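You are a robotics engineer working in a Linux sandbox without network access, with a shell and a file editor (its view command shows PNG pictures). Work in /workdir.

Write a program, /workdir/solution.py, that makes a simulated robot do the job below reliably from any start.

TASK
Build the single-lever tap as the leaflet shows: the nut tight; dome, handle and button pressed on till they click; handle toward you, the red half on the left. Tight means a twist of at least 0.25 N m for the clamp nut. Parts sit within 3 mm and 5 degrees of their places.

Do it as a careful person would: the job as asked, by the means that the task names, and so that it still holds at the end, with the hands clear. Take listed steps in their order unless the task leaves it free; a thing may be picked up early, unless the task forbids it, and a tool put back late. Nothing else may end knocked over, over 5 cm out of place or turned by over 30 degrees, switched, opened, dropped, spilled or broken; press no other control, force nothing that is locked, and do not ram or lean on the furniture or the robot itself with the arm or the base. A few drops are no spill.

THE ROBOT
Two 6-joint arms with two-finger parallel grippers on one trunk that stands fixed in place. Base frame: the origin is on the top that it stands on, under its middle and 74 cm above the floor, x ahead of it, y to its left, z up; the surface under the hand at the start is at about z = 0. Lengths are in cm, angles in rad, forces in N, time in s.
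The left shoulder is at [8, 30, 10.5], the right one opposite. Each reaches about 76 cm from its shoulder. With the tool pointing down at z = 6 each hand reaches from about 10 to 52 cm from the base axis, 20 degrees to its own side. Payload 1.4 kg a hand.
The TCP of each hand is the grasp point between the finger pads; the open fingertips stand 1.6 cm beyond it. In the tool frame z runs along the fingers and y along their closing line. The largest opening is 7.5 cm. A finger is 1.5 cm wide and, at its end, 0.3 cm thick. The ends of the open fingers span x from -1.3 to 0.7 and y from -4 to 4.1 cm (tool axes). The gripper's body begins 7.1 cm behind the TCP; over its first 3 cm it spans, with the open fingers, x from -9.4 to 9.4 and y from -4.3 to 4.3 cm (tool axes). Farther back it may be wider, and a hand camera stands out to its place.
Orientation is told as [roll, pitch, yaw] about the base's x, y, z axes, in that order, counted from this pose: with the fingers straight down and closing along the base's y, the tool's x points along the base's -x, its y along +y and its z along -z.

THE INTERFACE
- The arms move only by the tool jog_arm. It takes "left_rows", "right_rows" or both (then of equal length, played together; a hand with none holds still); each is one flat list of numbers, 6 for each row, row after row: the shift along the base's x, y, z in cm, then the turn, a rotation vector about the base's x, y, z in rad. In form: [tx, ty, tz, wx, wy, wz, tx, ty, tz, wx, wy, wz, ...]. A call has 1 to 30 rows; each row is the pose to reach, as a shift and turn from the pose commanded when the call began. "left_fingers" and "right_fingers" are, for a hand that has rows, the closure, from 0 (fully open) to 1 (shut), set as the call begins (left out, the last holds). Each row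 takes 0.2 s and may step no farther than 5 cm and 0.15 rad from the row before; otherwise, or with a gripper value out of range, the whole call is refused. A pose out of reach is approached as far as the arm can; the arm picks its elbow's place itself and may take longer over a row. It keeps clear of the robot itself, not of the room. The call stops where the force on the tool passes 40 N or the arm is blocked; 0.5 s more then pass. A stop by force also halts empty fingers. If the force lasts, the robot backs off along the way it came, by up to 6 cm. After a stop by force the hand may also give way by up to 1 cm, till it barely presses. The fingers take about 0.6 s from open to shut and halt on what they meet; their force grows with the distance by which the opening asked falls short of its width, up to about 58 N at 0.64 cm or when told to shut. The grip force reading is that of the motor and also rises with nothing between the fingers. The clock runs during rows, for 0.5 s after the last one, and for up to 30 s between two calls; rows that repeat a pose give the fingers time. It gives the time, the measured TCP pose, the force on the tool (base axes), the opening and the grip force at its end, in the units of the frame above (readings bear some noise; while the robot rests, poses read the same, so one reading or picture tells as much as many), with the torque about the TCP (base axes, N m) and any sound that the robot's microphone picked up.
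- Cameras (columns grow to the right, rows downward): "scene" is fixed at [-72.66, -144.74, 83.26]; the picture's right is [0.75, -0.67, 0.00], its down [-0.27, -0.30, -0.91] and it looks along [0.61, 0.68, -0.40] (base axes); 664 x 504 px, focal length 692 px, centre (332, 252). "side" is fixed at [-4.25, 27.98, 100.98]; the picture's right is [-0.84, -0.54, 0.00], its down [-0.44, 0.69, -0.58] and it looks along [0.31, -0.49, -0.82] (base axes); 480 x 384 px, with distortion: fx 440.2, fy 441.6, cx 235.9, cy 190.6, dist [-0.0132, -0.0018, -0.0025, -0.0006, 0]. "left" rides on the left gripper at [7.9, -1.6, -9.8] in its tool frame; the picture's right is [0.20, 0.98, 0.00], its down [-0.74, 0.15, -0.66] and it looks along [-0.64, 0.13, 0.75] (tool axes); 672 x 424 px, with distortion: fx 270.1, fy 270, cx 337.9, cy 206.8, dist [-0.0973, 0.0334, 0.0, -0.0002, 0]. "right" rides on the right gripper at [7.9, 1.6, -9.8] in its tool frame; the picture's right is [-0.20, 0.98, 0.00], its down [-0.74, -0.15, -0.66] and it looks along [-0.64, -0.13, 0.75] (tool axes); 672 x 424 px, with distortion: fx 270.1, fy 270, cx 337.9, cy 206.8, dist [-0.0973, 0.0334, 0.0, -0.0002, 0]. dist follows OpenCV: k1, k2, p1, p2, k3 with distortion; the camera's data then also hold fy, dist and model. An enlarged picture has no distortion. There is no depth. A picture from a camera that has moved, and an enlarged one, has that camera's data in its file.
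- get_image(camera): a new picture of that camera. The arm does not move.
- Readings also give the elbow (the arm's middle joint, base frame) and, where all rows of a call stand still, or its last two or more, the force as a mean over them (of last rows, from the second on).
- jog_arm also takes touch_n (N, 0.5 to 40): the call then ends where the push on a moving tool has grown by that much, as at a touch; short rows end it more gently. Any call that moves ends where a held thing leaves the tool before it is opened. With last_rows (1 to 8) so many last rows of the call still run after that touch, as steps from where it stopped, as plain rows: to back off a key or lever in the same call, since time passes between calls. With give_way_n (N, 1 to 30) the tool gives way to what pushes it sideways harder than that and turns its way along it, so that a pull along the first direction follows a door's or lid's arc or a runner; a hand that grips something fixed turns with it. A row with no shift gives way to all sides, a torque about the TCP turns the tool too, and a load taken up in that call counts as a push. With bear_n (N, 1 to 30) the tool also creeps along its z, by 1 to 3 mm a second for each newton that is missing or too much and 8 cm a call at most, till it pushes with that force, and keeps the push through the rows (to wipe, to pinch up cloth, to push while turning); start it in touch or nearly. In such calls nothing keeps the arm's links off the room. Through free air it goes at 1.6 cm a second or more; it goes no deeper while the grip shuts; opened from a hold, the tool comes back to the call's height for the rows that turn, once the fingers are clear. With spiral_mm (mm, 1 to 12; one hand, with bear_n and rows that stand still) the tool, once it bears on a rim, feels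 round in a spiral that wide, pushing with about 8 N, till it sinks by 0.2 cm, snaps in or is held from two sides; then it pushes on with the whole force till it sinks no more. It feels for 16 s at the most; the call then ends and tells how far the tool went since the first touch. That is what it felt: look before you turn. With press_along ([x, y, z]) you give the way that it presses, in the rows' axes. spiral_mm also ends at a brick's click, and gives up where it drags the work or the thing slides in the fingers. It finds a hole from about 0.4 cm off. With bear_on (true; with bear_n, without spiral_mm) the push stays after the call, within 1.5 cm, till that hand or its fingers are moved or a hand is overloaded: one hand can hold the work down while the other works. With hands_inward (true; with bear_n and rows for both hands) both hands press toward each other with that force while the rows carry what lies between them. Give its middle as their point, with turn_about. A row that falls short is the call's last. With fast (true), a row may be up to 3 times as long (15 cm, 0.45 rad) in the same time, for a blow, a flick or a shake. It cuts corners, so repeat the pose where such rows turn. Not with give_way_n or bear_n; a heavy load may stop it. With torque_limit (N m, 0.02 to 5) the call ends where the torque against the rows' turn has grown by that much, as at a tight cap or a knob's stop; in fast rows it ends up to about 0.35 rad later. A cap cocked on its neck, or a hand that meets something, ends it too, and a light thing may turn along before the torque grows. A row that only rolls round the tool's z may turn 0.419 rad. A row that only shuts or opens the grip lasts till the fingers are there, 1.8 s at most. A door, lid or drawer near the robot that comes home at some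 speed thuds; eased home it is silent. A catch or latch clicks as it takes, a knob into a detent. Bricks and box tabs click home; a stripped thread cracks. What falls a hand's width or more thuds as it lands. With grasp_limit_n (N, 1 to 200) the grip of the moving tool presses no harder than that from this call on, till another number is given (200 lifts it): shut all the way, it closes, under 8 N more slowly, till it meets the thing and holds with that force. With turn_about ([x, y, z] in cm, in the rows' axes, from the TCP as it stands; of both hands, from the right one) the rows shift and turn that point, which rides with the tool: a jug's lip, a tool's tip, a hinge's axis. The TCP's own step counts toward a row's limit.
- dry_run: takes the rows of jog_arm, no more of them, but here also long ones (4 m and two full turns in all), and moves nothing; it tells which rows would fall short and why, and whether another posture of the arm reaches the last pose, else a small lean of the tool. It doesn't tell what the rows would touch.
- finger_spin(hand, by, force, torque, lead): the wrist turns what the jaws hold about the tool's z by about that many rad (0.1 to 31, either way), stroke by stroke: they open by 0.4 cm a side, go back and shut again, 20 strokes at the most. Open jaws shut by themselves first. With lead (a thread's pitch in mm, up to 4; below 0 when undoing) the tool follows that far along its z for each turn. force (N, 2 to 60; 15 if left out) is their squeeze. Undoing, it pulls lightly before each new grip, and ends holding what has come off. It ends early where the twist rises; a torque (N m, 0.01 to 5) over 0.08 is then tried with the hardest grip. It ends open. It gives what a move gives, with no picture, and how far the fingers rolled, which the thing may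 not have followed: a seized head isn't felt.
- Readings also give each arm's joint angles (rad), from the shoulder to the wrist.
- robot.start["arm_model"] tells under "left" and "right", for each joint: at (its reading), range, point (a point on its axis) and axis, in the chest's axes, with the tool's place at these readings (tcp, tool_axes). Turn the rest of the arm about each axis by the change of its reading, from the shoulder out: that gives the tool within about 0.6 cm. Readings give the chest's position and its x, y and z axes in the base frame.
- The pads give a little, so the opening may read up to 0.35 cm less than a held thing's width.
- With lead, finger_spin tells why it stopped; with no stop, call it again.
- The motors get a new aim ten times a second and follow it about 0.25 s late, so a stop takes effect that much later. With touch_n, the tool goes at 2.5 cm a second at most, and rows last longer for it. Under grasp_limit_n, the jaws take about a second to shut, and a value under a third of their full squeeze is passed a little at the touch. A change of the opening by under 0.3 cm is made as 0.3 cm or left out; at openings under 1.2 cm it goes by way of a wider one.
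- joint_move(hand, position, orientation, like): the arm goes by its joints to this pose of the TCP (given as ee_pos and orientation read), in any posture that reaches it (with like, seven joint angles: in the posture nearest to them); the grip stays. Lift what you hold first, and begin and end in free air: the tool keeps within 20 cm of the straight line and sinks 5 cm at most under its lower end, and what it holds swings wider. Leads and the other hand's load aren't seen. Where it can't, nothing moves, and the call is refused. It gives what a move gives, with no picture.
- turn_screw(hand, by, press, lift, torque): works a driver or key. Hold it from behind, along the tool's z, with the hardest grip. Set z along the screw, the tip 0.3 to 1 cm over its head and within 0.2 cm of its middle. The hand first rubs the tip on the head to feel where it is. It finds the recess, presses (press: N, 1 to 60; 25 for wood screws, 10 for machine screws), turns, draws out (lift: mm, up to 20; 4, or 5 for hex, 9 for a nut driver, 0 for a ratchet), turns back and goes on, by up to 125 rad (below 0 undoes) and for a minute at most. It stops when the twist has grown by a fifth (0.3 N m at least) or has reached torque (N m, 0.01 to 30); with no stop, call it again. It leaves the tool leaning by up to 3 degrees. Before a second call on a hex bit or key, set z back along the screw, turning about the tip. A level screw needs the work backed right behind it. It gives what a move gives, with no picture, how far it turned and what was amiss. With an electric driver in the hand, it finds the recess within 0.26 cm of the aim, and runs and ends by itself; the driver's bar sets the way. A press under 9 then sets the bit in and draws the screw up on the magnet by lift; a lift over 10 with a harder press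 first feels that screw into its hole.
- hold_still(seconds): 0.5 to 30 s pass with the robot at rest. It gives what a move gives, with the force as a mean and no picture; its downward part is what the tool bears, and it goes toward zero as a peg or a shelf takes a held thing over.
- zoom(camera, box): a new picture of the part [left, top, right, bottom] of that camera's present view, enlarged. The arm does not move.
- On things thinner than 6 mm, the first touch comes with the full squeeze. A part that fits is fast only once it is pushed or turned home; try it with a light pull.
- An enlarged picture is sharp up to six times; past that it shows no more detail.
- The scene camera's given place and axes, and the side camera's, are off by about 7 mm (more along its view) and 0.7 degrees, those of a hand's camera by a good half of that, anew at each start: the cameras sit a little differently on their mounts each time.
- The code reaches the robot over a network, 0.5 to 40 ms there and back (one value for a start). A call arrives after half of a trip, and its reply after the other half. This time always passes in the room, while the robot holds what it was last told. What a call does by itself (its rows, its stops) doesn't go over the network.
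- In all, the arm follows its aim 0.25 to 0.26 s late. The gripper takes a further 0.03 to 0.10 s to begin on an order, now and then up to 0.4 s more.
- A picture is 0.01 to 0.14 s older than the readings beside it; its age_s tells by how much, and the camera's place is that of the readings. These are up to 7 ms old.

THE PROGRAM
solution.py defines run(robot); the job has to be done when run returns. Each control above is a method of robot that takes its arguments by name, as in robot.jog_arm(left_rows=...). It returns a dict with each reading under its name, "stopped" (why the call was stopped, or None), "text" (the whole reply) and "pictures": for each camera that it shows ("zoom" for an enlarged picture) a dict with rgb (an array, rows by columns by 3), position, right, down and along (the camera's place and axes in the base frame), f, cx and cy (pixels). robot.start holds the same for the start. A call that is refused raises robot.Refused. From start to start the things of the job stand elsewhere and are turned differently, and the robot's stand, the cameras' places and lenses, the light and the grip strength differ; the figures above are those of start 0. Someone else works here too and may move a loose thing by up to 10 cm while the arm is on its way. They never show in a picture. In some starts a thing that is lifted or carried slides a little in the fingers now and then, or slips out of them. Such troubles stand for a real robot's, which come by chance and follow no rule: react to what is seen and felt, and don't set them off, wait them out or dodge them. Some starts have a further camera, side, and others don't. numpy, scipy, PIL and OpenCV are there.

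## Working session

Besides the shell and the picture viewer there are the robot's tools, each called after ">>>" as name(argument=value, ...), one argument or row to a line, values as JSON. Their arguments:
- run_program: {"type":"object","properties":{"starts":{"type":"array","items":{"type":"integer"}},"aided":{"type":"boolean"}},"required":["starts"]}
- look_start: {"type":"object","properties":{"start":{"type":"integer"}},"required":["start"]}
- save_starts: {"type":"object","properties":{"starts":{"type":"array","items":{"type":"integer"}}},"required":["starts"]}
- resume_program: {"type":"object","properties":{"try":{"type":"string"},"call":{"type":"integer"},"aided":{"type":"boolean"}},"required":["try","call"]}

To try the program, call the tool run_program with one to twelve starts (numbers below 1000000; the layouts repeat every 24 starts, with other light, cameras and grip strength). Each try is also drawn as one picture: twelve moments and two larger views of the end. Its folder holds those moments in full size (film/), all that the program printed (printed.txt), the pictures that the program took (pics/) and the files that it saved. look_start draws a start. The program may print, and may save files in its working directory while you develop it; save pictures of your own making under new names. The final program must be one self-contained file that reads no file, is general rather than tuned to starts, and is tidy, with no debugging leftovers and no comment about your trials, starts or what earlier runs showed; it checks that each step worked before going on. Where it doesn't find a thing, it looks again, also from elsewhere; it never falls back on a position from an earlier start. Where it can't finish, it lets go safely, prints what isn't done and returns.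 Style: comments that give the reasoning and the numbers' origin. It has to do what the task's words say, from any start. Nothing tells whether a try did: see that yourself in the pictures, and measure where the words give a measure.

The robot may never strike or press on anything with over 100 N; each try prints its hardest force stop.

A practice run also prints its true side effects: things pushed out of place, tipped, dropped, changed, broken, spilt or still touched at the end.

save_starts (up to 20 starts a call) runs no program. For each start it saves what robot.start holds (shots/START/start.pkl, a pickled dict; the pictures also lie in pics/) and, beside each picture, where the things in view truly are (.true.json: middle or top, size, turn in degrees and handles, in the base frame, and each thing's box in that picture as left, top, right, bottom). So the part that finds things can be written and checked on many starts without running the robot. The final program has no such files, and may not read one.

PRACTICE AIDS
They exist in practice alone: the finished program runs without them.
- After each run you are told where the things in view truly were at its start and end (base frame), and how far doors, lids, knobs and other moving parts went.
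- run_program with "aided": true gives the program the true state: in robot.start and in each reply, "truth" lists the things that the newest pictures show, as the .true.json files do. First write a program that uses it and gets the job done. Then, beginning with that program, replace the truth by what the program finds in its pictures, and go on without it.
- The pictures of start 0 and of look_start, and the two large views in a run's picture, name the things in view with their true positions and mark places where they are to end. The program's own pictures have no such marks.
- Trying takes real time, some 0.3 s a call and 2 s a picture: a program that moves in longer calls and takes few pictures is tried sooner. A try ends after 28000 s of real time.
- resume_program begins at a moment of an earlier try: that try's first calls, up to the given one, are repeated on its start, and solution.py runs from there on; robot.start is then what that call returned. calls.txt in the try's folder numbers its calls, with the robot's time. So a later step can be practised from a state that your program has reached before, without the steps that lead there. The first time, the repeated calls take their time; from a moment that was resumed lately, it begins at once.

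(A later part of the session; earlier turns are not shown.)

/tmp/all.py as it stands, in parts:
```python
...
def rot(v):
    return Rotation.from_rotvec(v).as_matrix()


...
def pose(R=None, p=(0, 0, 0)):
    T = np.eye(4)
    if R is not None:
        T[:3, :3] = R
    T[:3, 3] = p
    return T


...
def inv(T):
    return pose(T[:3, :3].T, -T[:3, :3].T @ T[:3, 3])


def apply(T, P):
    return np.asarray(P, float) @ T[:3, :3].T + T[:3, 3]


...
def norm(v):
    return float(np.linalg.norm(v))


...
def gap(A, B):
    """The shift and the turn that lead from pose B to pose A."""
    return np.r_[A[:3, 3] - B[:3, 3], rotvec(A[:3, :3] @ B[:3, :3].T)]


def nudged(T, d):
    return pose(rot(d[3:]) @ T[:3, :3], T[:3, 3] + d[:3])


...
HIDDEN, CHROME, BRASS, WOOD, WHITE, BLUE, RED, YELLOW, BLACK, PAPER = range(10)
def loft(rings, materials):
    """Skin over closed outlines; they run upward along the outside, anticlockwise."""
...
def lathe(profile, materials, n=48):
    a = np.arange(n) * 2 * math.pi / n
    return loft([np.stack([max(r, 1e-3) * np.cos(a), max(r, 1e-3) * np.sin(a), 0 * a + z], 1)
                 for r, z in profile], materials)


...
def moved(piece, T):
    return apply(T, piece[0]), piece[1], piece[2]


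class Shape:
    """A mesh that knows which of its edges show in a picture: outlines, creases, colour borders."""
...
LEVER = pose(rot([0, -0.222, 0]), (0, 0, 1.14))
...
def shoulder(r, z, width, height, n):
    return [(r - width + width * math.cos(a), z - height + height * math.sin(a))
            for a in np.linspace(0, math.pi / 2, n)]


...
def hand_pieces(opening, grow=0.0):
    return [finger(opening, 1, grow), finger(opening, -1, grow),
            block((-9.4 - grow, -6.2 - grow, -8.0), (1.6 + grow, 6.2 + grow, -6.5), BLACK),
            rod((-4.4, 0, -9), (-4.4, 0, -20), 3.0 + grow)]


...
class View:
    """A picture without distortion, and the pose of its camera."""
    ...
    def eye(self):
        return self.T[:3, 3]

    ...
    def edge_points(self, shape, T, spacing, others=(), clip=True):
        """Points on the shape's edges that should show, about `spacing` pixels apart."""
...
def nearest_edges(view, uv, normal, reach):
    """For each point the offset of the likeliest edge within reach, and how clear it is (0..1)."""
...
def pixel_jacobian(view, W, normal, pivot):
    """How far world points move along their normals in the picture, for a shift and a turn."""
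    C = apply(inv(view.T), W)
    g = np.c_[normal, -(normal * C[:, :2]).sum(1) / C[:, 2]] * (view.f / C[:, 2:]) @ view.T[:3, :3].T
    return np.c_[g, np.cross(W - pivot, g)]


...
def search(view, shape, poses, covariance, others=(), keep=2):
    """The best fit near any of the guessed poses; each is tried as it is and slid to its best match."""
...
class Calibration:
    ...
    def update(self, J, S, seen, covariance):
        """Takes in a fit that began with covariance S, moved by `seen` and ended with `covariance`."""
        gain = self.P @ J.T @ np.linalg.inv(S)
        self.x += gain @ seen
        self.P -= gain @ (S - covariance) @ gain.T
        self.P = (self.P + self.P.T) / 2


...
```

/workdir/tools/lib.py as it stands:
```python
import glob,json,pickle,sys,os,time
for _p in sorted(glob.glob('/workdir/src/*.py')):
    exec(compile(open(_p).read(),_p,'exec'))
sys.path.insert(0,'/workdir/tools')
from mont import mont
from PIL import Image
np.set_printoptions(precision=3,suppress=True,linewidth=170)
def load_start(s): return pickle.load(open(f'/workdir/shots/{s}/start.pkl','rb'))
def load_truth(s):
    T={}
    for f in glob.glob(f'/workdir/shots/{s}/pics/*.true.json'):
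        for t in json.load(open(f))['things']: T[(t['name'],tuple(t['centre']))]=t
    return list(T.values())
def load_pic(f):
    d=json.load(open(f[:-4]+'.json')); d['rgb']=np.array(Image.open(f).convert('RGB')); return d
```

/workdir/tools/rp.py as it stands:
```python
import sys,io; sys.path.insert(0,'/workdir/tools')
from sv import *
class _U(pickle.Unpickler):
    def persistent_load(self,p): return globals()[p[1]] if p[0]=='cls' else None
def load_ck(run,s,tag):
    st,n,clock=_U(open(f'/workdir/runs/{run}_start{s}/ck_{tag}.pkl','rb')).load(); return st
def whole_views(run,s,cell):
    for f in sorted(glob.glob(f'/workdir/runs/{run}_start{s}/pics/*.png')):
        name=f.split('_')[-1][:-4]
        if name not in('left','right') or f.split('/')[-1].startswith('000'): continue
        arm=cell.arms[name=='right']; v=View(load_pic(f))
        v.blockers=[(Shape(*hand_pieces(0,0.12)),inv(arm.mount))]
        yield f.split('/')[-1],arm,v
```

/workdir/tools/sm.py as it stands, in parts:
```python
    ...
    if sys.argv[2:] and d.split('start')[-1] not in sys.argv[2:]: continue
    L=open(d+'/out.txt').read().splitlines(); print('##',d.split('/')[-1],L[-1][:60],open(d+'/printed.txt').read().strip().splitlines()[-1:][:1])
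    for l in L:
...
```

View /tmp/m.png

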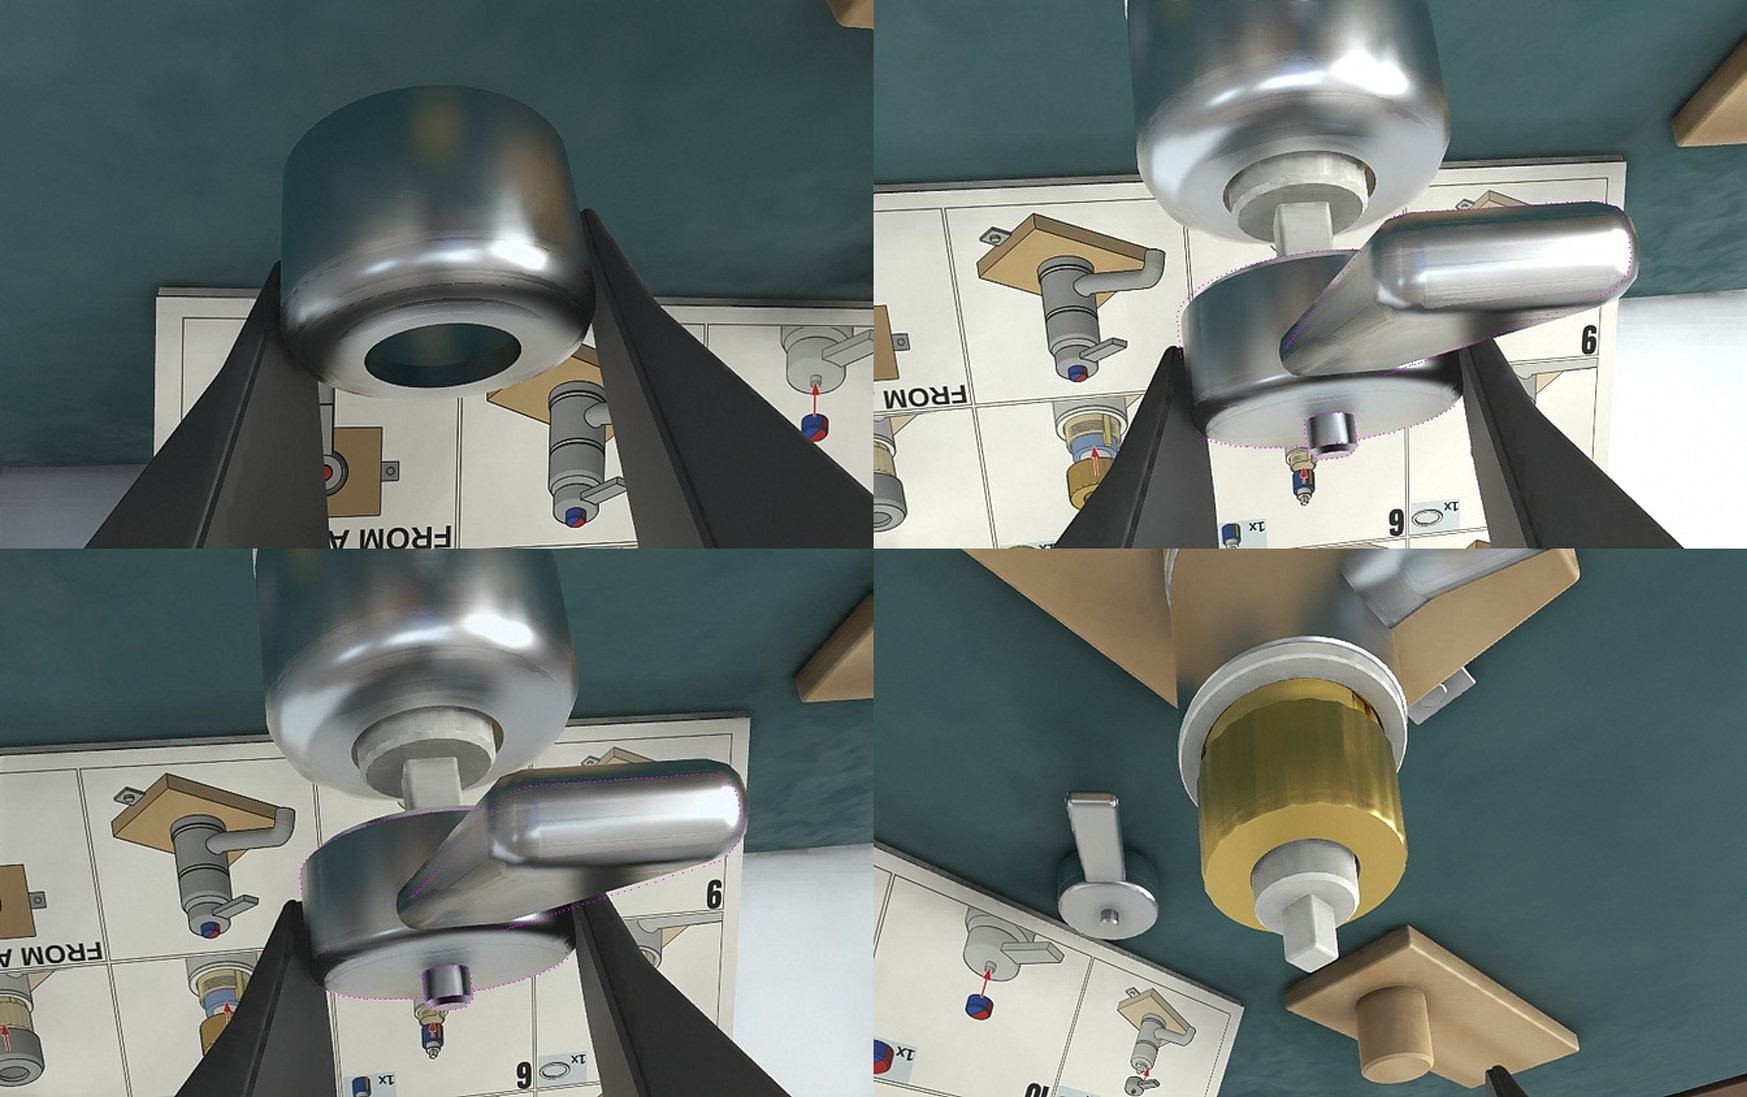

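```bash
cd /workdir && grep -c -E "zoom|get_image" runs/036_start53/calls.txt; ls runs/036_start53/pics/*.png | grep -v /000_ | wc -l; cat runs/036_start53/pics/478_zoom.json; head -c 600 runs/036_start53/weigh.txt; sed -n 1,60p tools/sv.py; grep -n "weigh" exp/*.py
```

```text
180
180
{"position": [33.69, -23.18, 13.98], "right": [-0.125, 0.9861, 0.1091], "down": [0.4917, -0.0339, 0.8701], "along": [0.8618, 0.1624, -0.4807], "f": 554.5, "cx": 326.1, "cy": 233.3, "age_s": 0.039}{"n": 44, "kind": "base ring", "arm": "right", "load": 0.0, "aim": [0.8453972498296018, -0.07349694936555605, 2.1136058530674116, 0.7336660604088678, 1.5453702198569612, 0.048006008640264705], "read": [0.8471201786593072, -0.0714956601298411, 2.1198262906463734, 0.7286891541013043, 1.5469891402046654, 0.047799901739596834], "sent": [0.845397249829602, -0.07349694936555595, 2.1136058530674116, 0.7336660604088676, 1.5453702198569614, 0.048006008640265045], "in_hand": [[-0.658712274367683, -0.663536802260068, -0.3547069940723423, 0.3858089971783514], [-0.7095150063993765, 0.7046900493195092, -0.0import sys; sys.path.insert(0,'/workdir/tools')
from lib import *
def load_survey(s):
    f=sorted(glob.glob(f'/workdir/runs/*_start{s}/survey.pkl'))[-1]
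    return pickle.load(open(f,'rb'))
if __name__=='__main__':
    s=int(sys.argv[1]); st,log=load_survey(s)
    ims=[p['rgb'][::-1,::-1] for c,t,p,r in log if t==sys.argv[2]]
    print([(c,t) for c,t,p,r in log])
    H,W=ims[0].shape[:2]; cols=3
    while len(ims)%cols: ims.append(ims[0]*0)
    M=np.vstack([np.hstack(ims[i:i+cols]) for i in range(0,len(ims),cols)])
    Image.fromarray(M).save('/tmp/m.png')
src=open('/workdir/exp/dev.py').read()
exec(src[src.index('KINDS='):src.index('def show_truth')])
class FakeRobot:
    def __init__(s,start): s.start=start
def survey_views(s,tags='AB',cal=True):
    """yields (cell, arm, tag, view) with the cell's readings set to those of the picture"""
    st,log=load_survey(s); cell=Cell(FakeRobot(st))
    for a in cell.arms: a.fit_mount(st['pictures'][a.name])
    for c,t,p,r in log:
        if t not in tags: continue
        cell.readings=r; arm=cell.arms[c=='right']; T=arm.true_pose(); cell.calibration.fade(arm,1.)
        cell.robot.get_image=lambda camera,p=p: dict(pictures={camera:p},text='')
        yield cell,arm,t,arm.look()
exp/full.py:80:def _weigh(self,T,speed=4.0):
exp/full.py:83:        with open('weigh.txt','a') as f: print(json.dumps(dict(n=_S['n'],kind=self.held.kind,arm=self.name,load=self.load,aim=self.aim.tolist(),read=self.read_angles().tolist(),sent=self.kin.inverse(self.sent)[0].tolist(),in_hand=self.in_hand.tolist(),F=self.reading('ft_force'),M=self.reading('wrist_torque'))),file=f)
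exp/full.py:85:Arm.steady=_weigh
exp/t1.py:8:            q=qs[np.minimum(g,6).argmax()]; travel(arm,q); say(arm.read_pose()[:3,3],arm.kin.weight_torques(q).round(1))
```

```bash
cd /workdir && cat > tools/bundle.py <<'E'
"""in-hand pictures of a kind, with the pose in camera axes"""
import sys,re; sys.path.insert(0,'/workdir/tools')
from rp import *
def pic_files(d):
    calls=[int(l.split()[0]) for l in open(d+'/calls.txt') if re.search('zoom|get_image',l)]
    fs=[f for f in sorted(glob.glob(d+'/pics/*.png'),key=lambda f:int(f.split('/')[-1].split('_')[0])) if '/000_' not in f]
    return dict(zip(calls,fs)) if len(calls)==len(fs) else {}
def in_hand_views(kind,runs,per=3):
    out=[]
    for d in runs:
        run,s=d.split('/')[-1].split('_start')
        try: cell=load_ck(run,s,'p1')['cell']; W=[json.loads(l) for l in open(d+'/weigh.txt')]
        except Exception: continue
        P=pic_files(d)
        L=open(d+'/out.txt').read().splitlines(); got=[]; g=None
        for i,l in enumerate(L):
            n=int(l[1:].split()[0]) if l.startswith('[') else 0
            if 'gripped True' in l: g=n; op=float(l.split()[4])
            if 'LET_GO' in l or 'SETBACK' in l: g=None
            if g and 'fit %s score'%kind in l and not any(n==x[0] for x in got):
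                w=[w for w in W if w['kind']==kind and w['n']>g]
                if w: got.append((n,g,op,w[0]))
        for g in sorted({x[1] for x in got}):
            for n,_,op,w in [x for x in got if x[1]==g][:per]:
                if n not in P: continue
                arm=cell.arms[w['arm']=='right']; v=View(load_pic(P[n]),arm.mount)
                v.blockers=[(Shape(*hand_pieces(op,0.12)),inv(arm.mount))]
                out.append(dict(name=f'{run}_{s}_{n}',grip=f'{run}_{s}_{g}',view=v,T=np.array(w['in_hand']),op=op,arm=w['arm']))
    return out
def draw(view,shape,T,spacing=4):
    im=view.rgb.copy(); e=view.edge_points(shape,T,spacing)
    im=cv2.resize(im,None,fx=2,fy=2,interpolation=cv2.INTER_CUBIC)
    for (u,v),s in zip(e['uv'],e['strong']): cv2.circle(im,(int((2*u+0.5)*16),int((2*v+0.5)*16)),14,(255,0,255) if s else (0,255,0),-1,cv2.LINE_AA,4)
    return im
E
cat > /tmp/t4.py <<'E'
import sys; sys.path.insert(0,'/workdir/tools')
from bundle import *
V=in_hand_views('handle',sorted(glob.glob('/workdir/runs/03[3-6]_*')+glob.glob('/workdir/runs/029_*')),4)
print(len(V),len({v['grip'] for v in V}))
for g in sorted({v['grip'] for v in V}):
    vs=[v for v in V if v['grip']==g]; T=vs[0]['T']
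    print(g,vs[0]['arm'],vs[0]['op'],T[:3,3].round(2),'x',T[:3,0].round(2),'z',T[:3,2].round(2),[int(v['view'].f) for v in vs], 'tip dist',round(norm(apply(T@LEVER,(8.6,0,0))-vs[0]['view'].eye),1))
pickle.dump([(v['name'],v['grip'],v['T'],v['op']) for v in V],open('/tmp/hv.pkl','wb'))
E
python /tmp/t4.py
```

```text
89 26
029_25_460 left 4.43 [ 0.34 -0.01  1.93] x [ 0.69 -0.71 -0.17] z [-0.24  0.01 -0.97] [311] tip dist 9.2
029_26_475 left 4.39 [0.37 0.   1.89] x [ 0.81  0.5  -0.3 ] z [-0.35 -0.   -0.94] [327, 352, 671, 669] tip dist 9.3
029_27_461 left 4.38 [ 0.51 -0.01  2.05] x [ 0.9   0.26 -0.35] z [-0.36  0.   -0.93] [269, 320, 596, 581] tip dist 6.8
029_30_450 left 4.37 [ 0.54 -0.    1.94] x [ 0.9   0.26 -0.34] z [-0.35  0.   -0.94] [276, 323, 607, 608] tip dist 6.6
029_34_434 right 4.37 [0.38 0.01 2.03] x [ 0.91 -0.26 -0.34] z [-0.35 -0.   -0.94] [296, 341, 637, 653] tip dist 7.5
029_37_471 right 4.37 [0.49 0.01 2.05] x [ 0.9   0.26 -0.34] z [-0.35 -0.   -0.94] [303, 347, 662, 680] tip dist 6.5
034_17_178 left 4.4 [ 0.47 -0.    2.04] x [ 0.8   0.5  -0.33] z [-0.38  0.   -0.92] [313, 315] tip dist 8.7
034_17_199 left 1.72 [-3.39 -0.01  4.18] x [ 0.97 -0.   -0.26] z [-0.26  0.   -0.97] [415, 415] tip dist 10.1
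036_35_467 right 4.4 [ 0.43 -0.    1.92] x [ 0.94  0.   -0.35] z [-0.35  0.   -0.94] [281, 283, 616, 623] tip dist 5.9
036_36_479 left 4.38 [ 0.54 -0.    2.  ] x [ 0.9  -0.26 -0.35] z [-0.36  0.   -0.93] [273, 269, 597, 607] tip dist 5.8
036_38_616 right 4.37 [ 0.56 -0.    2.04] x [-0.81  0.5   0.31] z [-0.36  0.   -0.93] [427, 436] tip dist 19.5
036_38_636 right 4.38 [ 0.43 -0.    2.05] x [ 0.84  0.5  -0.21] z [-0.24  0.   -0.97] [299, 300, 653, 665] tip dist 8.1
036_39_505 right 4.38 [-0.5   0.    2.08] x [ 0.72 -0.5   0.48] z [ 0.56 -0.   -0.83] [346, 339] tip dist 14.5
036_39_543 right 4.38 [0.48 0.   2.09] x [ 0.9   0.26 -0.34] z [-0.35 -0.   -0.94] [281, 283, 617, 629] tip dist 6.1
036_40_494 right 4.38 [ 0.53 -0.01  2.  ] x [-0.81  0.5   0.31] z [-0.35  0.   -0.94] [432, 436] tip dist 19.7
036_40_513 right 4.37 [0.5  0.01 1.97] x [ 0.81  0.5  -0.31] z [-0.35 -0.   -0.93] [301, 318, 673, 673] tip dist 7.1
036_40_573 right 4.39 [ 0.43 -0.    2.01] x [ 0.9   0.26 -0.34] z [-0.35  0.   -0.94] [299, 302, 654, 657] tip dist 6.2
036_43_410 left 1.74 [ 3.94 -0.    3.42] x [-1.    0.   -0.08] z [ 0.08  0.   -1.  ] [368, 370] tip dist 15.5
036_43_431 left 4.38 [0.49 0.   2.  ] x [ 0.9  -0.26 -0.34] z [-0.35 -0.   -0.94] [291, 290, 638, 638] tip dist 6.3
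036_44_441 left 4.37 [ 0.32 -0.01  1.93] x [ 0.84 -0.5  -0.21] z [-0.24  0.   -0.97] [302, 304, 646, 644] tip dist 7.7
036_45_464 left 4.38 [0.56 0.01 2.01] x [ 0.9   0.26 -0.34] z [-0.35 -0.01 -0.94] [295, 297, 631, 645] tip dist 7.2
036_46_419 left 4.4 [0.37 0.   1.92] x [ 0.81  0.5  -0.31] z [-0.35 -0.   -0.94] [300, 299, 619, 627] tip dist 8.7
036_47_484 right 4.38 [0.57 0.   2.08] x [ 0.86 -0.26 -0.45] z [-0.46 -0.   -0.89] [303, 305, 665, 669] tip dist 7.1
036_47_548 right 4.42 [0.46 0.   2.01] x [ 0.94 -0.   -0.35] z [-0.35 -0.   -0.94] [297, 297, 648, 648] tip dist 6.7
036_53_463 right 4.39 [ 0.53 -0.01  1.89] x [ 0.8   0.26 -0.54] z [-0.56  0.   -0.83] [285, 285, 615, 623] tip dist 5.0
036_53_540 right 4.39 [ 0.37 -0.01  1.97] x [ 0.81  0.5  -0.3 ] z [-0.35  0.01 -0.94] [290, 287, 624, 625] tip dist 6.9
```

```bash
cd /workdir && cat >> tools/bundle.py <<'E'
def edge_ids(view,shape,T,spacing):
    """edge_points plus the vertex pair and share of each point"""
    e=view.edge_points(shape,T,spacing)
    if len(e['P'])==0: return e
    A,B=shape.vertices[shape.edges[:,0]],shape.vertices[shape.edges[:,1]]
    d=B-A; t=np.clip(((e['P'][:,None]-A)*d).sum(2)/np.maximum((d*d).sum(1),1e-12),0,1)
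    k=np.linalg.norm(A+t[...,None]*d-e['P'][:,None],axis=2).argmin(1)
    e['a'],e['b'],e['t']=shape.edges[k,0],shape.edges[k,1],t[np.arange(len(k)),k][:,None]
    return e
def adjust(V,make,p0,sigma,reaches=(8,6,5,4,3,3,2,2),cov=None,verbose=True):
    names=list(p0); p=np.array([p0[k] for k in names],float); pp=p.copy(); S=np.diag(1/np.array([sigma[k] for k in names])**2)
    for v in V: v.setdefault('T0',v['T'].copy())
    cov=cov if cov is not None else np.diag(np.array([0.3,0.05,0.3,0.02,0.06,0.04])**2); K=np.linalg.inv(cov)
    for reach in reaches:
        shape=Shape(*make(dict(zip(names,p))))
        dV=np.array([(np.concatenate([x[0] for x in make(dict(zip(names,p+1e-4*np.eye(len(p))[j])))])-shape.vertices)/1e-4 for j in range(len(p))])
        H=S.copy(); g=-S@(p-pp); back=[]; sc=[]
        for v in V:
            view=v['view']; T=v['T']; e=edge_ids(view,shape,T,4.)
            if len(e['P'])<30: continue
            r=max(2,int(round(reach*view.f/600)))
            off,clear=nearest_edges(view,e['uv'],e['normal'],r)
            W=apply(T,e['P']); J=pixel_jacobian(view,W,e['normal'],T[:3,3])
            dP=dV[:,e['a']]*(1-e['t'])+dV[:,e['b']]*e['t']
            Jp=np.einsum('jnk,nk->nj',dP@T[:3,:3].T,J[:,:3])
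            wt=np.where(e['strong'],1,.4); w=wt*clear/(1+(off/(0.3*r))**2)/4
            v['score']=(wt*np.minimum(clear/.4,1)*(abs(off)<view.tolerance)).sum()/wt.sum(); sc.append(v['score'])
            A=J.T@(J*w[:,None])+K; B=J.T@(Jp*w[:,None]); a=J.T@(w*off)-K@gap(T,v['T0'])
            Ai=np.linalg.inv(A); H+=Jp.T@(Jp*w[:,None])-B.T@Ai@B; g+=Jp.T@(w*off)-B.T@Ai@a; back.append((v,Ai,B,a))
        dp=np.linalg.solve(H,g); p+=dp
        for v,Ai,B,a in back: v['T']=nudged(v['T'],Ai@(a-B@dp))
        if verbose: print(reach,'score %.3f'%np.mean(sc),' '.join(f'{k}={x:.3f}' for k,x in zip(names,p)))
    print('sd',' '.join(f'{k}={x:.3f}' for k,x in zip(names,np.sqrt(np.diag(np.linalg.inv(H))))))
    return dict(zip(names,p))
E
cat > /tmp/t5.py <<'E'
import sys; sys.path.insert(0,'/workdir/tools')
from bundle import *
V=in_hand_views('handle',sorted(glob.glob('/workdir/runs/03[3-6]_*')+glob.glob('/workdir/runs/029_*')),4)
def bar(x0,x1,hw,hh,r,re):
    quarter=np.linspace(0,math.pi/2,5)
    def section(x,radius):
        return np.array([(x, sy*(hw-r)+radius*math.cos(a), sz*(hh-r)+radius*math.sin(a)) for k,(sy,sz) in enumerate(((1,1),(-1,1),(-1,-1),(1,-1))) for a in quarter+k*math.pi/2])
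    rings=[section(x0,r)]+[section(x1-re+re*math.sin(a),r*math.cos(a)+1e-3) for a in quarter]
    return loft(rings+[rings[-1]*[1,1e-3,1e-3]],CHROME)
def make(p,n=48):
    R=p['R']
    return [lathe([(0,p['z0']),(R,p['z0'])]+shoulder(R,p['top'],p['sw'],p['sh'],4)+[(p['pr'],p['top']),(p['pr'],p['ph']-p['pb']),(p['pr']-p['pb'],p['ph']),(0,p['ph'])],CHROME,n),
            moved(bar(1.5,p['end'],p['hw'],p['hh'],p['r'],p['re']),pose(rot([0,-p['ang'],0]),(0,0,p['pz'])))]
p0=dict(R=2.25,z0=0.1,top=1.98,sw=.29,sh=.29,pr=.4,ph=2.56,pb=.11,end=8.62,hw=.8,hh=.3,r=.225,re=.225,ang=.222,pz=1.14)
sg={k:0.1 for k in p0}; sg.update(R=0.001,top=0.001,ang=0.03)
shape=Shape(*make(p0)); cov=np.diag(np.array([0.3,0.05,0.3,0.02,0.06,0.04])**2)
for v in V:
    f=search(v['view'],shape,[v['T']],cov); v['T0']=v['T']; v['T']=f.T; v['s0']=f.score
V=[v for v in V if v['s0']>0.55]; print(len(V),np.mean([v['s0'] for v in V]))
p=adjust(V,make,p0,sg,(10,10,8,8,6,6,5,5,4,4,3,3,3,2,2))
pickle.dump((p,[(v['name'],v['T']) for v in V]),open('/tmp/hp.pkl','wb'))
for v in V:
    if v['view'].f>550: print(v['name'],'%.2f %.2f'%(v['s0'],v['score']),gap(v['T'],v['T0']).round(3))
shape=Shape(*make(p))
ims=[draw(v['view'],shape,v['T']) for v in V if v['name'] in('036_53_470','036_40_520','036_35_474','036_47_491')]
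print(len(ims))
ims=(ims+[ims[0]*0]*4)[:4]; ims=[cv2.resize(i,(1000,628),interpolation=cv2.INTER_AREA) for i in ims]
cv2.imwrite('/tmp/m.png',np.vstack([np.hstack(ims[:2]),np.hstack(ims[2:])])[...,::-1])
E
time python /tmp/t5.py
```

```text
87 0.7860362947656532
10 score 0.721 R=2.250 z0=0.130 top=1.980 sw=0.296 sh=0.293 pr=0.384 ph=2.567 pb=0.104 end=8.644 hw=0.799 hh=0.302 r=0.252 re=0.203 ang=0.241 pz=1.105
10 score 0.744 R=2.250 z0=0.135 top=1.980 sw=0.294 sh=0.293 pr=0.382 ph=2.570 pb=0.103 end=8.661 hw=0.798 hh=0.304 r=0.256 re=0.203 ang=0.248 pz=1.079
8 score 0.757 R=2.250 z0=0.135 top=1.980 sw=0.295 sh=0.296 pr=0.382 ph=2.573 pb=0.102 end=8.664 hw=0.799 hh=0.304 r=0.257 re=0.195 ang=0.250 pz=1.064
8 score 0.764 R=2.250 z0=0.134 top=1.980 sw=0.297 sh=0.302 pr=0.383 ph=2.575 pb=0.102 end=8.668 hw=0.801 hh=0.307 r=0.262 re=0.197 ang=0.251 pz=1.054
6 score 0.782 R=2.250 z0=0.134 top=1.980 sw=0.302 sh=0.297 pr=0.384 ph=2.575 pb=0.101 end=8.670 hw=0.802 hh=0.308 r=0.264 re=0.200 ang=0.251 pz=1.051
6 score 0.782 R=2.250 z0=0.134 top=1.980 sw=0.307 sh=0.293 pr=0.384 ph=2.575 pb=0.101 end=8.670 hw=0.803 hh=0.310 r=0.269 re=0.205 ang=0.251 pz=1.048
5 score 0.793 R=2.250 z0=0.134 top=1.980 sw=0.313 sh=0.285 pr=0.384 ph=2.575 pb=0.101 end=8.666 hw=0.805 hh=0.311 r=0.272 re=0.207 ang=0.250 pz=1.048
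5 score 0.792 R=2.250 z0=0.133 top=1.980 sw=0.318 sh=0.282 pr=0.384 ph=2.575 pb=0.100 end=8.665 hw=0.806 hh=0.312 r=0.277 re=0.211 ang=0.250 pz=1.047
4 score 0.799 R=2.250 z0=0.133 top=1.980 sw=0.319 sh=0.280 pr=0.384 ph=2.575 pb=0.100 end=8.665 hw=0.807 hh=0.313 r=0.280 re=0.212 ang=0.249 pz=1.051
4 score 0.799 R=2.250 z0=0.133 top=1.980 sw=0.319 sh=0.280 pr=0.384 ph=2.575 pb=0.100 end=8.665 hw=0.807 hh=0.313 r=0.281 re=0.210 ang=0.249 pz=1.054
3 score 0.800 R=2.250 z0=0.134 top=1.980 sw=0.319 sh=0.276 pr=0.384 ph=2.575 pb=0.100 end=8.664 hw=0.807 hh=0.312 r=0.283 re=0.210 ang=0.247 pz=1.059
3 score 0.800 R=2.250 z0=0.134 top=1.980 sw=0.320 sh=0.274 pr=0.384 ph=2.575 pb=0.100 end=8.663 hw=0.808 hh=0.312 r=0.284 re=0.207 ang=0.247 pz=1.063
3 score 0.798 R=2.250 z0=0.134 top=1.980 sw=0.321 sh=0.274 pr=0.384 ph=2.576 pb=0.100 end=8.661 hw=0.808 hh=0.312 r=0.287 re=0.205 ang=0.246 pz=1.066
2 score 0.801 R=2.250 z0=0.134 top=1.980 sw=0.319 sh=0.272 pr=0.384 ph=2.576 pb=0.099 end=8.658 hw=0.811 hh=0.313 r=0.294 re=0.205 ang=0.245 pz=1.070
2 score 0.802 R=2.250 z0=0.135 top=1.980 sw=0.317 sh=0.271 pr=0.385 ph=2.576 pb=0.099 end=8.655 hw=0.812 hh=0.313 r=0.300 re=0.205 ang=0.244 pz=1.074
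sd R=0.001 z0=0.009 top=0.001 sw=0.019 sh=0.014 pr=0.002 ph=0.007 pb=0.005 end=0.017 hw=0.004 hh=0.004 r=0.012 re=0.021 ang=0.003 pz=0.007
029_26_481 0.74 0.70 [ 0.159 -0.021 -0.111 -0.012  0.003 -0.024]
029_26_483 0.74 0.70 [ 0.152 -0.021 -0.102 -0.009  0.002 -0.022]
029_27_467 0.69 0.76 [ 0.057 -0.025 -0.196  0.016 -0.033  0.003]
029_27_469 0.66 0.75 [ 0.066 -0.022 -0.195  0.013 -0.03   0.001]
029_30_456 0.84 0.90 [-0.021  0.017  0.114 -0.005 -0.002 -0.002]
029_30_458 0.83 0.90 [-0.027  0.015  0.122 -0.004 -0.004 -0.001]
029_34_440 0.76 0.77 [ 0.197  0.06  -0.145  0.028  0.04   0.077]
029_34_442 0.73 0.88 [-0.063  0.034  0.18  -0.005 -0.019  0.011]
029_37_477 0.71 0.73 [ 0.035  0.004  0.012 -0.002  0.022  0.011]
029_37_479 0.71 0.68 [-0.031 -0.008  0.099  0.003 -0.004  0.008]
036_35_474 0.81 0.80 [ 0.017  0.007  0.081 -0.003 -0.016 -0.01 ]
036_35_476 0.76 0.75 [ 0.018  0.011  0.081 -0.002 -0.014 -0.009]
036_36_486 0.75 0.83 [ 0.109 -0.017 -0.225  0.012  0.006  0.007]
036_36_488 0.80 0.84 [ 0.107 -0.014 -0.221  0.01   0.005  0.007]
036_38_643 0.92 0.93 [-0.089 -0.022  0.141  0.021 -0.019  0.017]
036_38_645 0.91 0.88 [-0.089 -0.021  0.139  0.022 -0.021  0.019]
036_39_550 0.82 0.88 [ 0.023 -0.01   0.083  0.015 -0.006  0.001]
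036_39_552 0.84 0.84 [ 0.018 -0.012  0.089  0.015 -0.007 -0.   ]
036_40_520 0.61 0.58 [ 0.254  0.06  -0.292 -0.037  0.028 -0.033]
036_40_522 0.61 0.61 [ 0.302  0.043 -0.361 -0.029  0.033 -0.039]
036_40_580 0.75 0.72 [-0.022 -0.019  0.007  0.008  0.006 -0.006]
036_40_582 0.74 0.73 [-0.022 -0.024  0.011  0.01   0.006 -0.007]
036_43_438 0.71 0.81 [ 0.054  0.008 -0.104 -0.007 -0.015 -0.016]
036_43_440 0.70 0.75 [ 0.125  0.002 -0.197  0.005  0.012  0.014]
036_44_448 0.86 0.92 [ 0.251  0.026 -0.242 -0.001  0.003 -0.006]
036_44_450 0.86 0.93 [ 0.241  0.032 -0.232 -0.004 -0.    -0.009]
036_45_471 0.86 0.91 [ 0.042 -0.014  0.042 -0.003 -0.004 -0.002]
036_45_473 0.84 0.90 [ 0.041 -0.016  0.041 -0.    -0.005 -0.002]
036_47_491 0.64 0.65 [ 0.31   0.05  -0.073  0.025  0.025  0.042]
036_47_493 0.78 0.72 [-0.101  0.014  0.465 -0.032 -0.029 -0.028]
036_47_555 0.74 0.73 [-0.056 -0.005 -0.015 -0.002 -0.02  -0.008]
036_47_557 0.72 0.77 [-0.059 -0.01  -0.011 -0.001 -0.021 -0.008]
036_53_470 0.77 0.76 [ 0.162  0.04   0.104 -0.008  0.    -0.006]
036_53_472 0.72 0.71 [-0.017  0.005  0.291  0.001  0.005  0.001]
036_53_547 0.70 0.77 [ 0.248  0.037 -0.296 -0.026  0.028 -0.032]
036_53_549 0.72 0.73 [ 0.301  0.06  -0.361 -0.038  0.033 -0.042]
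4
real	0m32.188s
user	0m30.984s
sys	0m1.074s
```

View /tmp/m.png

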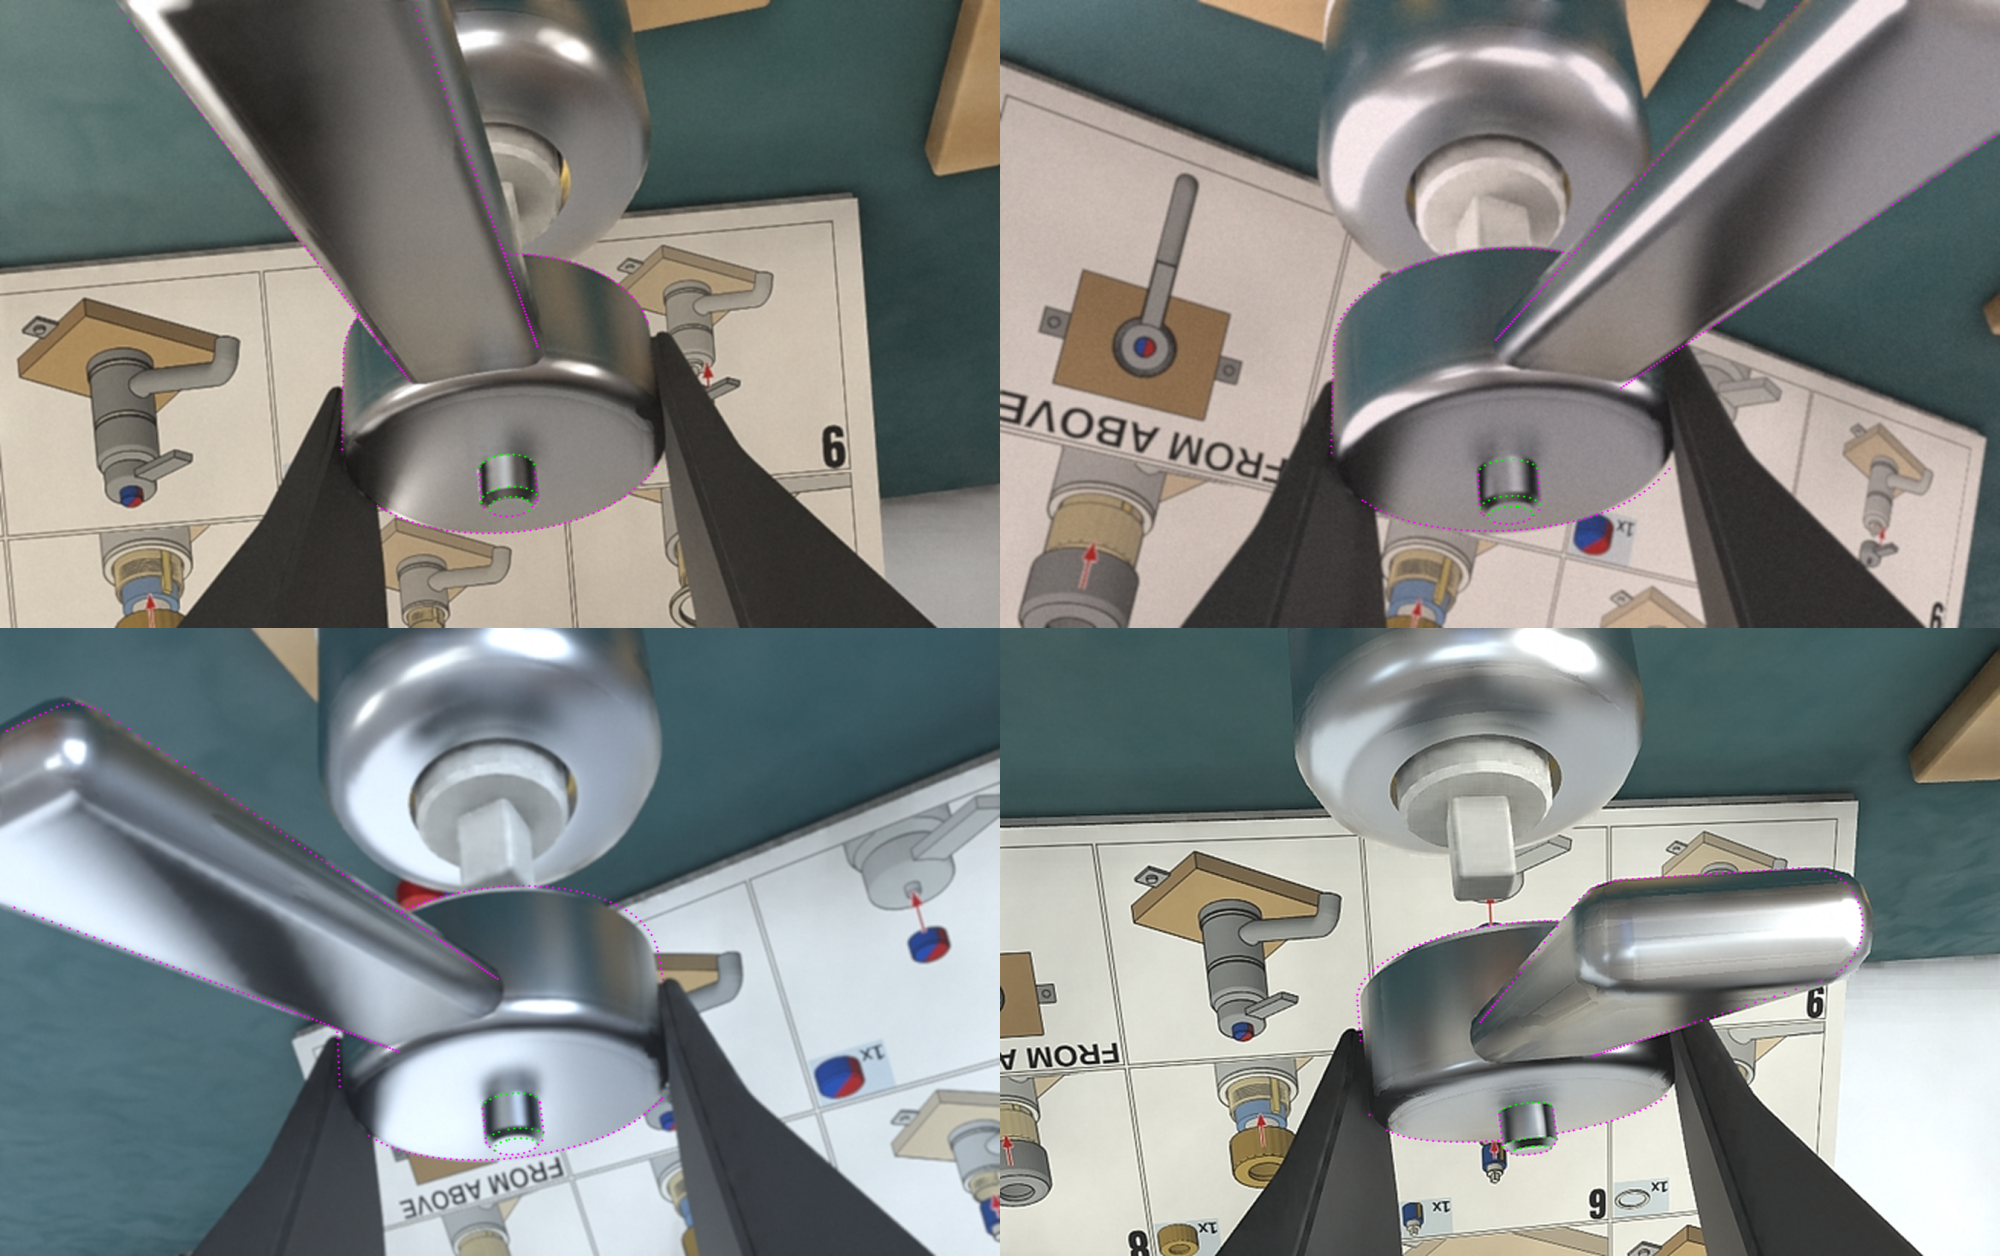

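```bash
cd /workdir && cat > /tmp/t6.py <<'E'
exec(open('/tmp/t5.py').read().split('shape=Shape(*make(p0))')[0])
p0.update(z0=.134,pr=.385,ph=2.576,pb=.1,sw=.3,sh=.29)
cov=np.diag(np.array([0.3,0.05,0.3,0.02,0.06,0.02])**2)
hub=Shape(make(p0)[0]); lever=Shape(Shape.__init__ and make(dict(p0,hw=1.0,hh=.5))[1])
for v in V:
    f=search(v['view'],hub,[v['T']],cov,others=[(lever,v['T'])]); v['T0']=v['T']; v['T']=f.T; v['s0']=f.score
    if v['view'].f>550: print(v['name'],'%.2f'%f.score,gap(f.T,v['T0']).round(3))
pickle.dump([(v['name'],v['T'],v['s0']) for v in V],open('/tmp/hub.pkl','wb'))
shape=Shape(*make(p0))
ims=[draw(v['view'],shape,v['T']) for v in V if v['name'] in('036_53_470','036_40_520','036_35_474','036_47_491')]
ims=(ims+[ims[0]*0]*4)[:4]; ims=[cv2.resize(i,(1000,628),interpolation=cv2.INTER_AREA) for i in ims]
cv2.imwrite('/tmp/m.png',np.vstack([np.hstack(ims[:2]),np.hstack(ims[2:])])[...,::-1])
E
time python /tmp/t6.py
```

```text
029_26_481 0.91 [ 0.129 -0.025 -0.071  0.002 -0.001 -0.001]
029_26_483 0.93 [ 0.128 -0.024 -0.07   0.002 -0.001 -0.001]
029_27_467 0.87 [ 0.14  -0.026 -0.287  0.008 -0.008 -0.003]
029_27_469 0.88 [ 0.147 -0.027 -0.294  0.008 -0.007 -0.004]
029_30_456 0.91 [-0.018  0.014  0.112 -0.003 -0.     0.001]
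029_30_458 0.91 [-0.018  0.013  0.114 -0.003  0.     0.001]
029_34_440 0.95 [ 0.003  0.029  0.1   -0.002 -0.002  0.001]
029_34_442 0.97 [ 0.002  0.034  0.101 -0.003 -0.003  0.001]
029_37_477 0.87 [-0.033 -0.007  0.105 -0.001 -0.003  0.001]
029_37_479 0.87 [-0.03  -0.004  0.101 -0.002 -0.002  0.001]
036_35_474 0.90 [ 0.038  0.013  0.056  0.001 -0.007 -0.001]
036_35_476 0.87 [ 0.035  0.016  0.059  0.001 -0.007 -0.001]
036_36_486 0.93 [ 0.1   -0.013 -0.212  0.006  0.004 -0.003]
036_36_488 0.90 [ 0.1   -0.012 -0.211  0.006  0.004 -0.002]
036_38_643 0.91 [-0.048 -0.021  0.096  0.01  -0.008 -0.003]
036_38_645 0.92 [-0.03  -0.008  0.077  0.007 -0.003 -0.002]
036_39_550 0.87 [ 0.022 -0.013  0.088  0.013 -0.007 -0.005]
036_39_552 0.88 [ 0.011 -0.016  0.101  0.013 -0.008 -0.005]
036_40_520 0.92 [ 0.091 -0.022 -0.107  0.003 -0.003 -0.001]
036_40_522 0.91 [ 0.092 -0.024 -0.109  0.003 -0.003 -0.002]
036_40_580 0.86 [-0.024 -0.007  0.009  0.008  0.003 -0.002]
036_40_582 0.86 [-0.028 -0.015  0.016  0.009  0.003 -0.003]
036_43_438 0.84 [ 0.117 -0.002 -0.185  0.002  0.008 -0.   ]
036_43_440 0.88 [ 0.11  -0.002 -0.178  0.001  0.008 -0.   ]
036_44_448 0.90 [ 0.242  0.025 -0.233  0.     0.001  0.   ]
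036_44_450 0.93 [ 0.244  0.027 -0.237 -0.001  0.     0.001]
036_45_471 0.90 [ 0.055 -0.019  0.031 -0.002  0.001  0.001]
036_45_473 0.91 [ 0.049 -0.022  0.035  0.001 -0.001 -0.   ]
036_46_426 0.90 [ 0.056 -0.028 -0.099  0.    -0.001 -0.001]
036_46_428 0.94 [ 0.054 -0.027 -0.096  0.    -0.001 -0.001]
036_47_491 0.90 [ 0.056  0.011  0.246 -0.003  0.003  0.002]
036_47_493 0.93 [ 0.064  0.009  0.238 -0.001  0.002  0.001]
036_47_555 0.89 [ 0.     0.004 -0.085  0.001 -0.001 -0.001]
036_47_557 0.90 [-0.002  0.001 -0.084  0.002 -0.002 -0.002]
036_53_470 0.93 [-0.017  0.007  0.289 -0.     0.004  0.   ]
036_53_472 0.95 [-0.016  0.006  0.288  0.     0.004 -0.   ]
036_53_547 0.91 [ 0.102 -0.006 -0.127 -0.003  0.    -0.   ]
036_53_549 0.95 [ 0.112 -0.004 -0.132 -0.003  0.001  0.   ]
real	0m9.567s
user	0m8.231s
sys	0m1.125s
```

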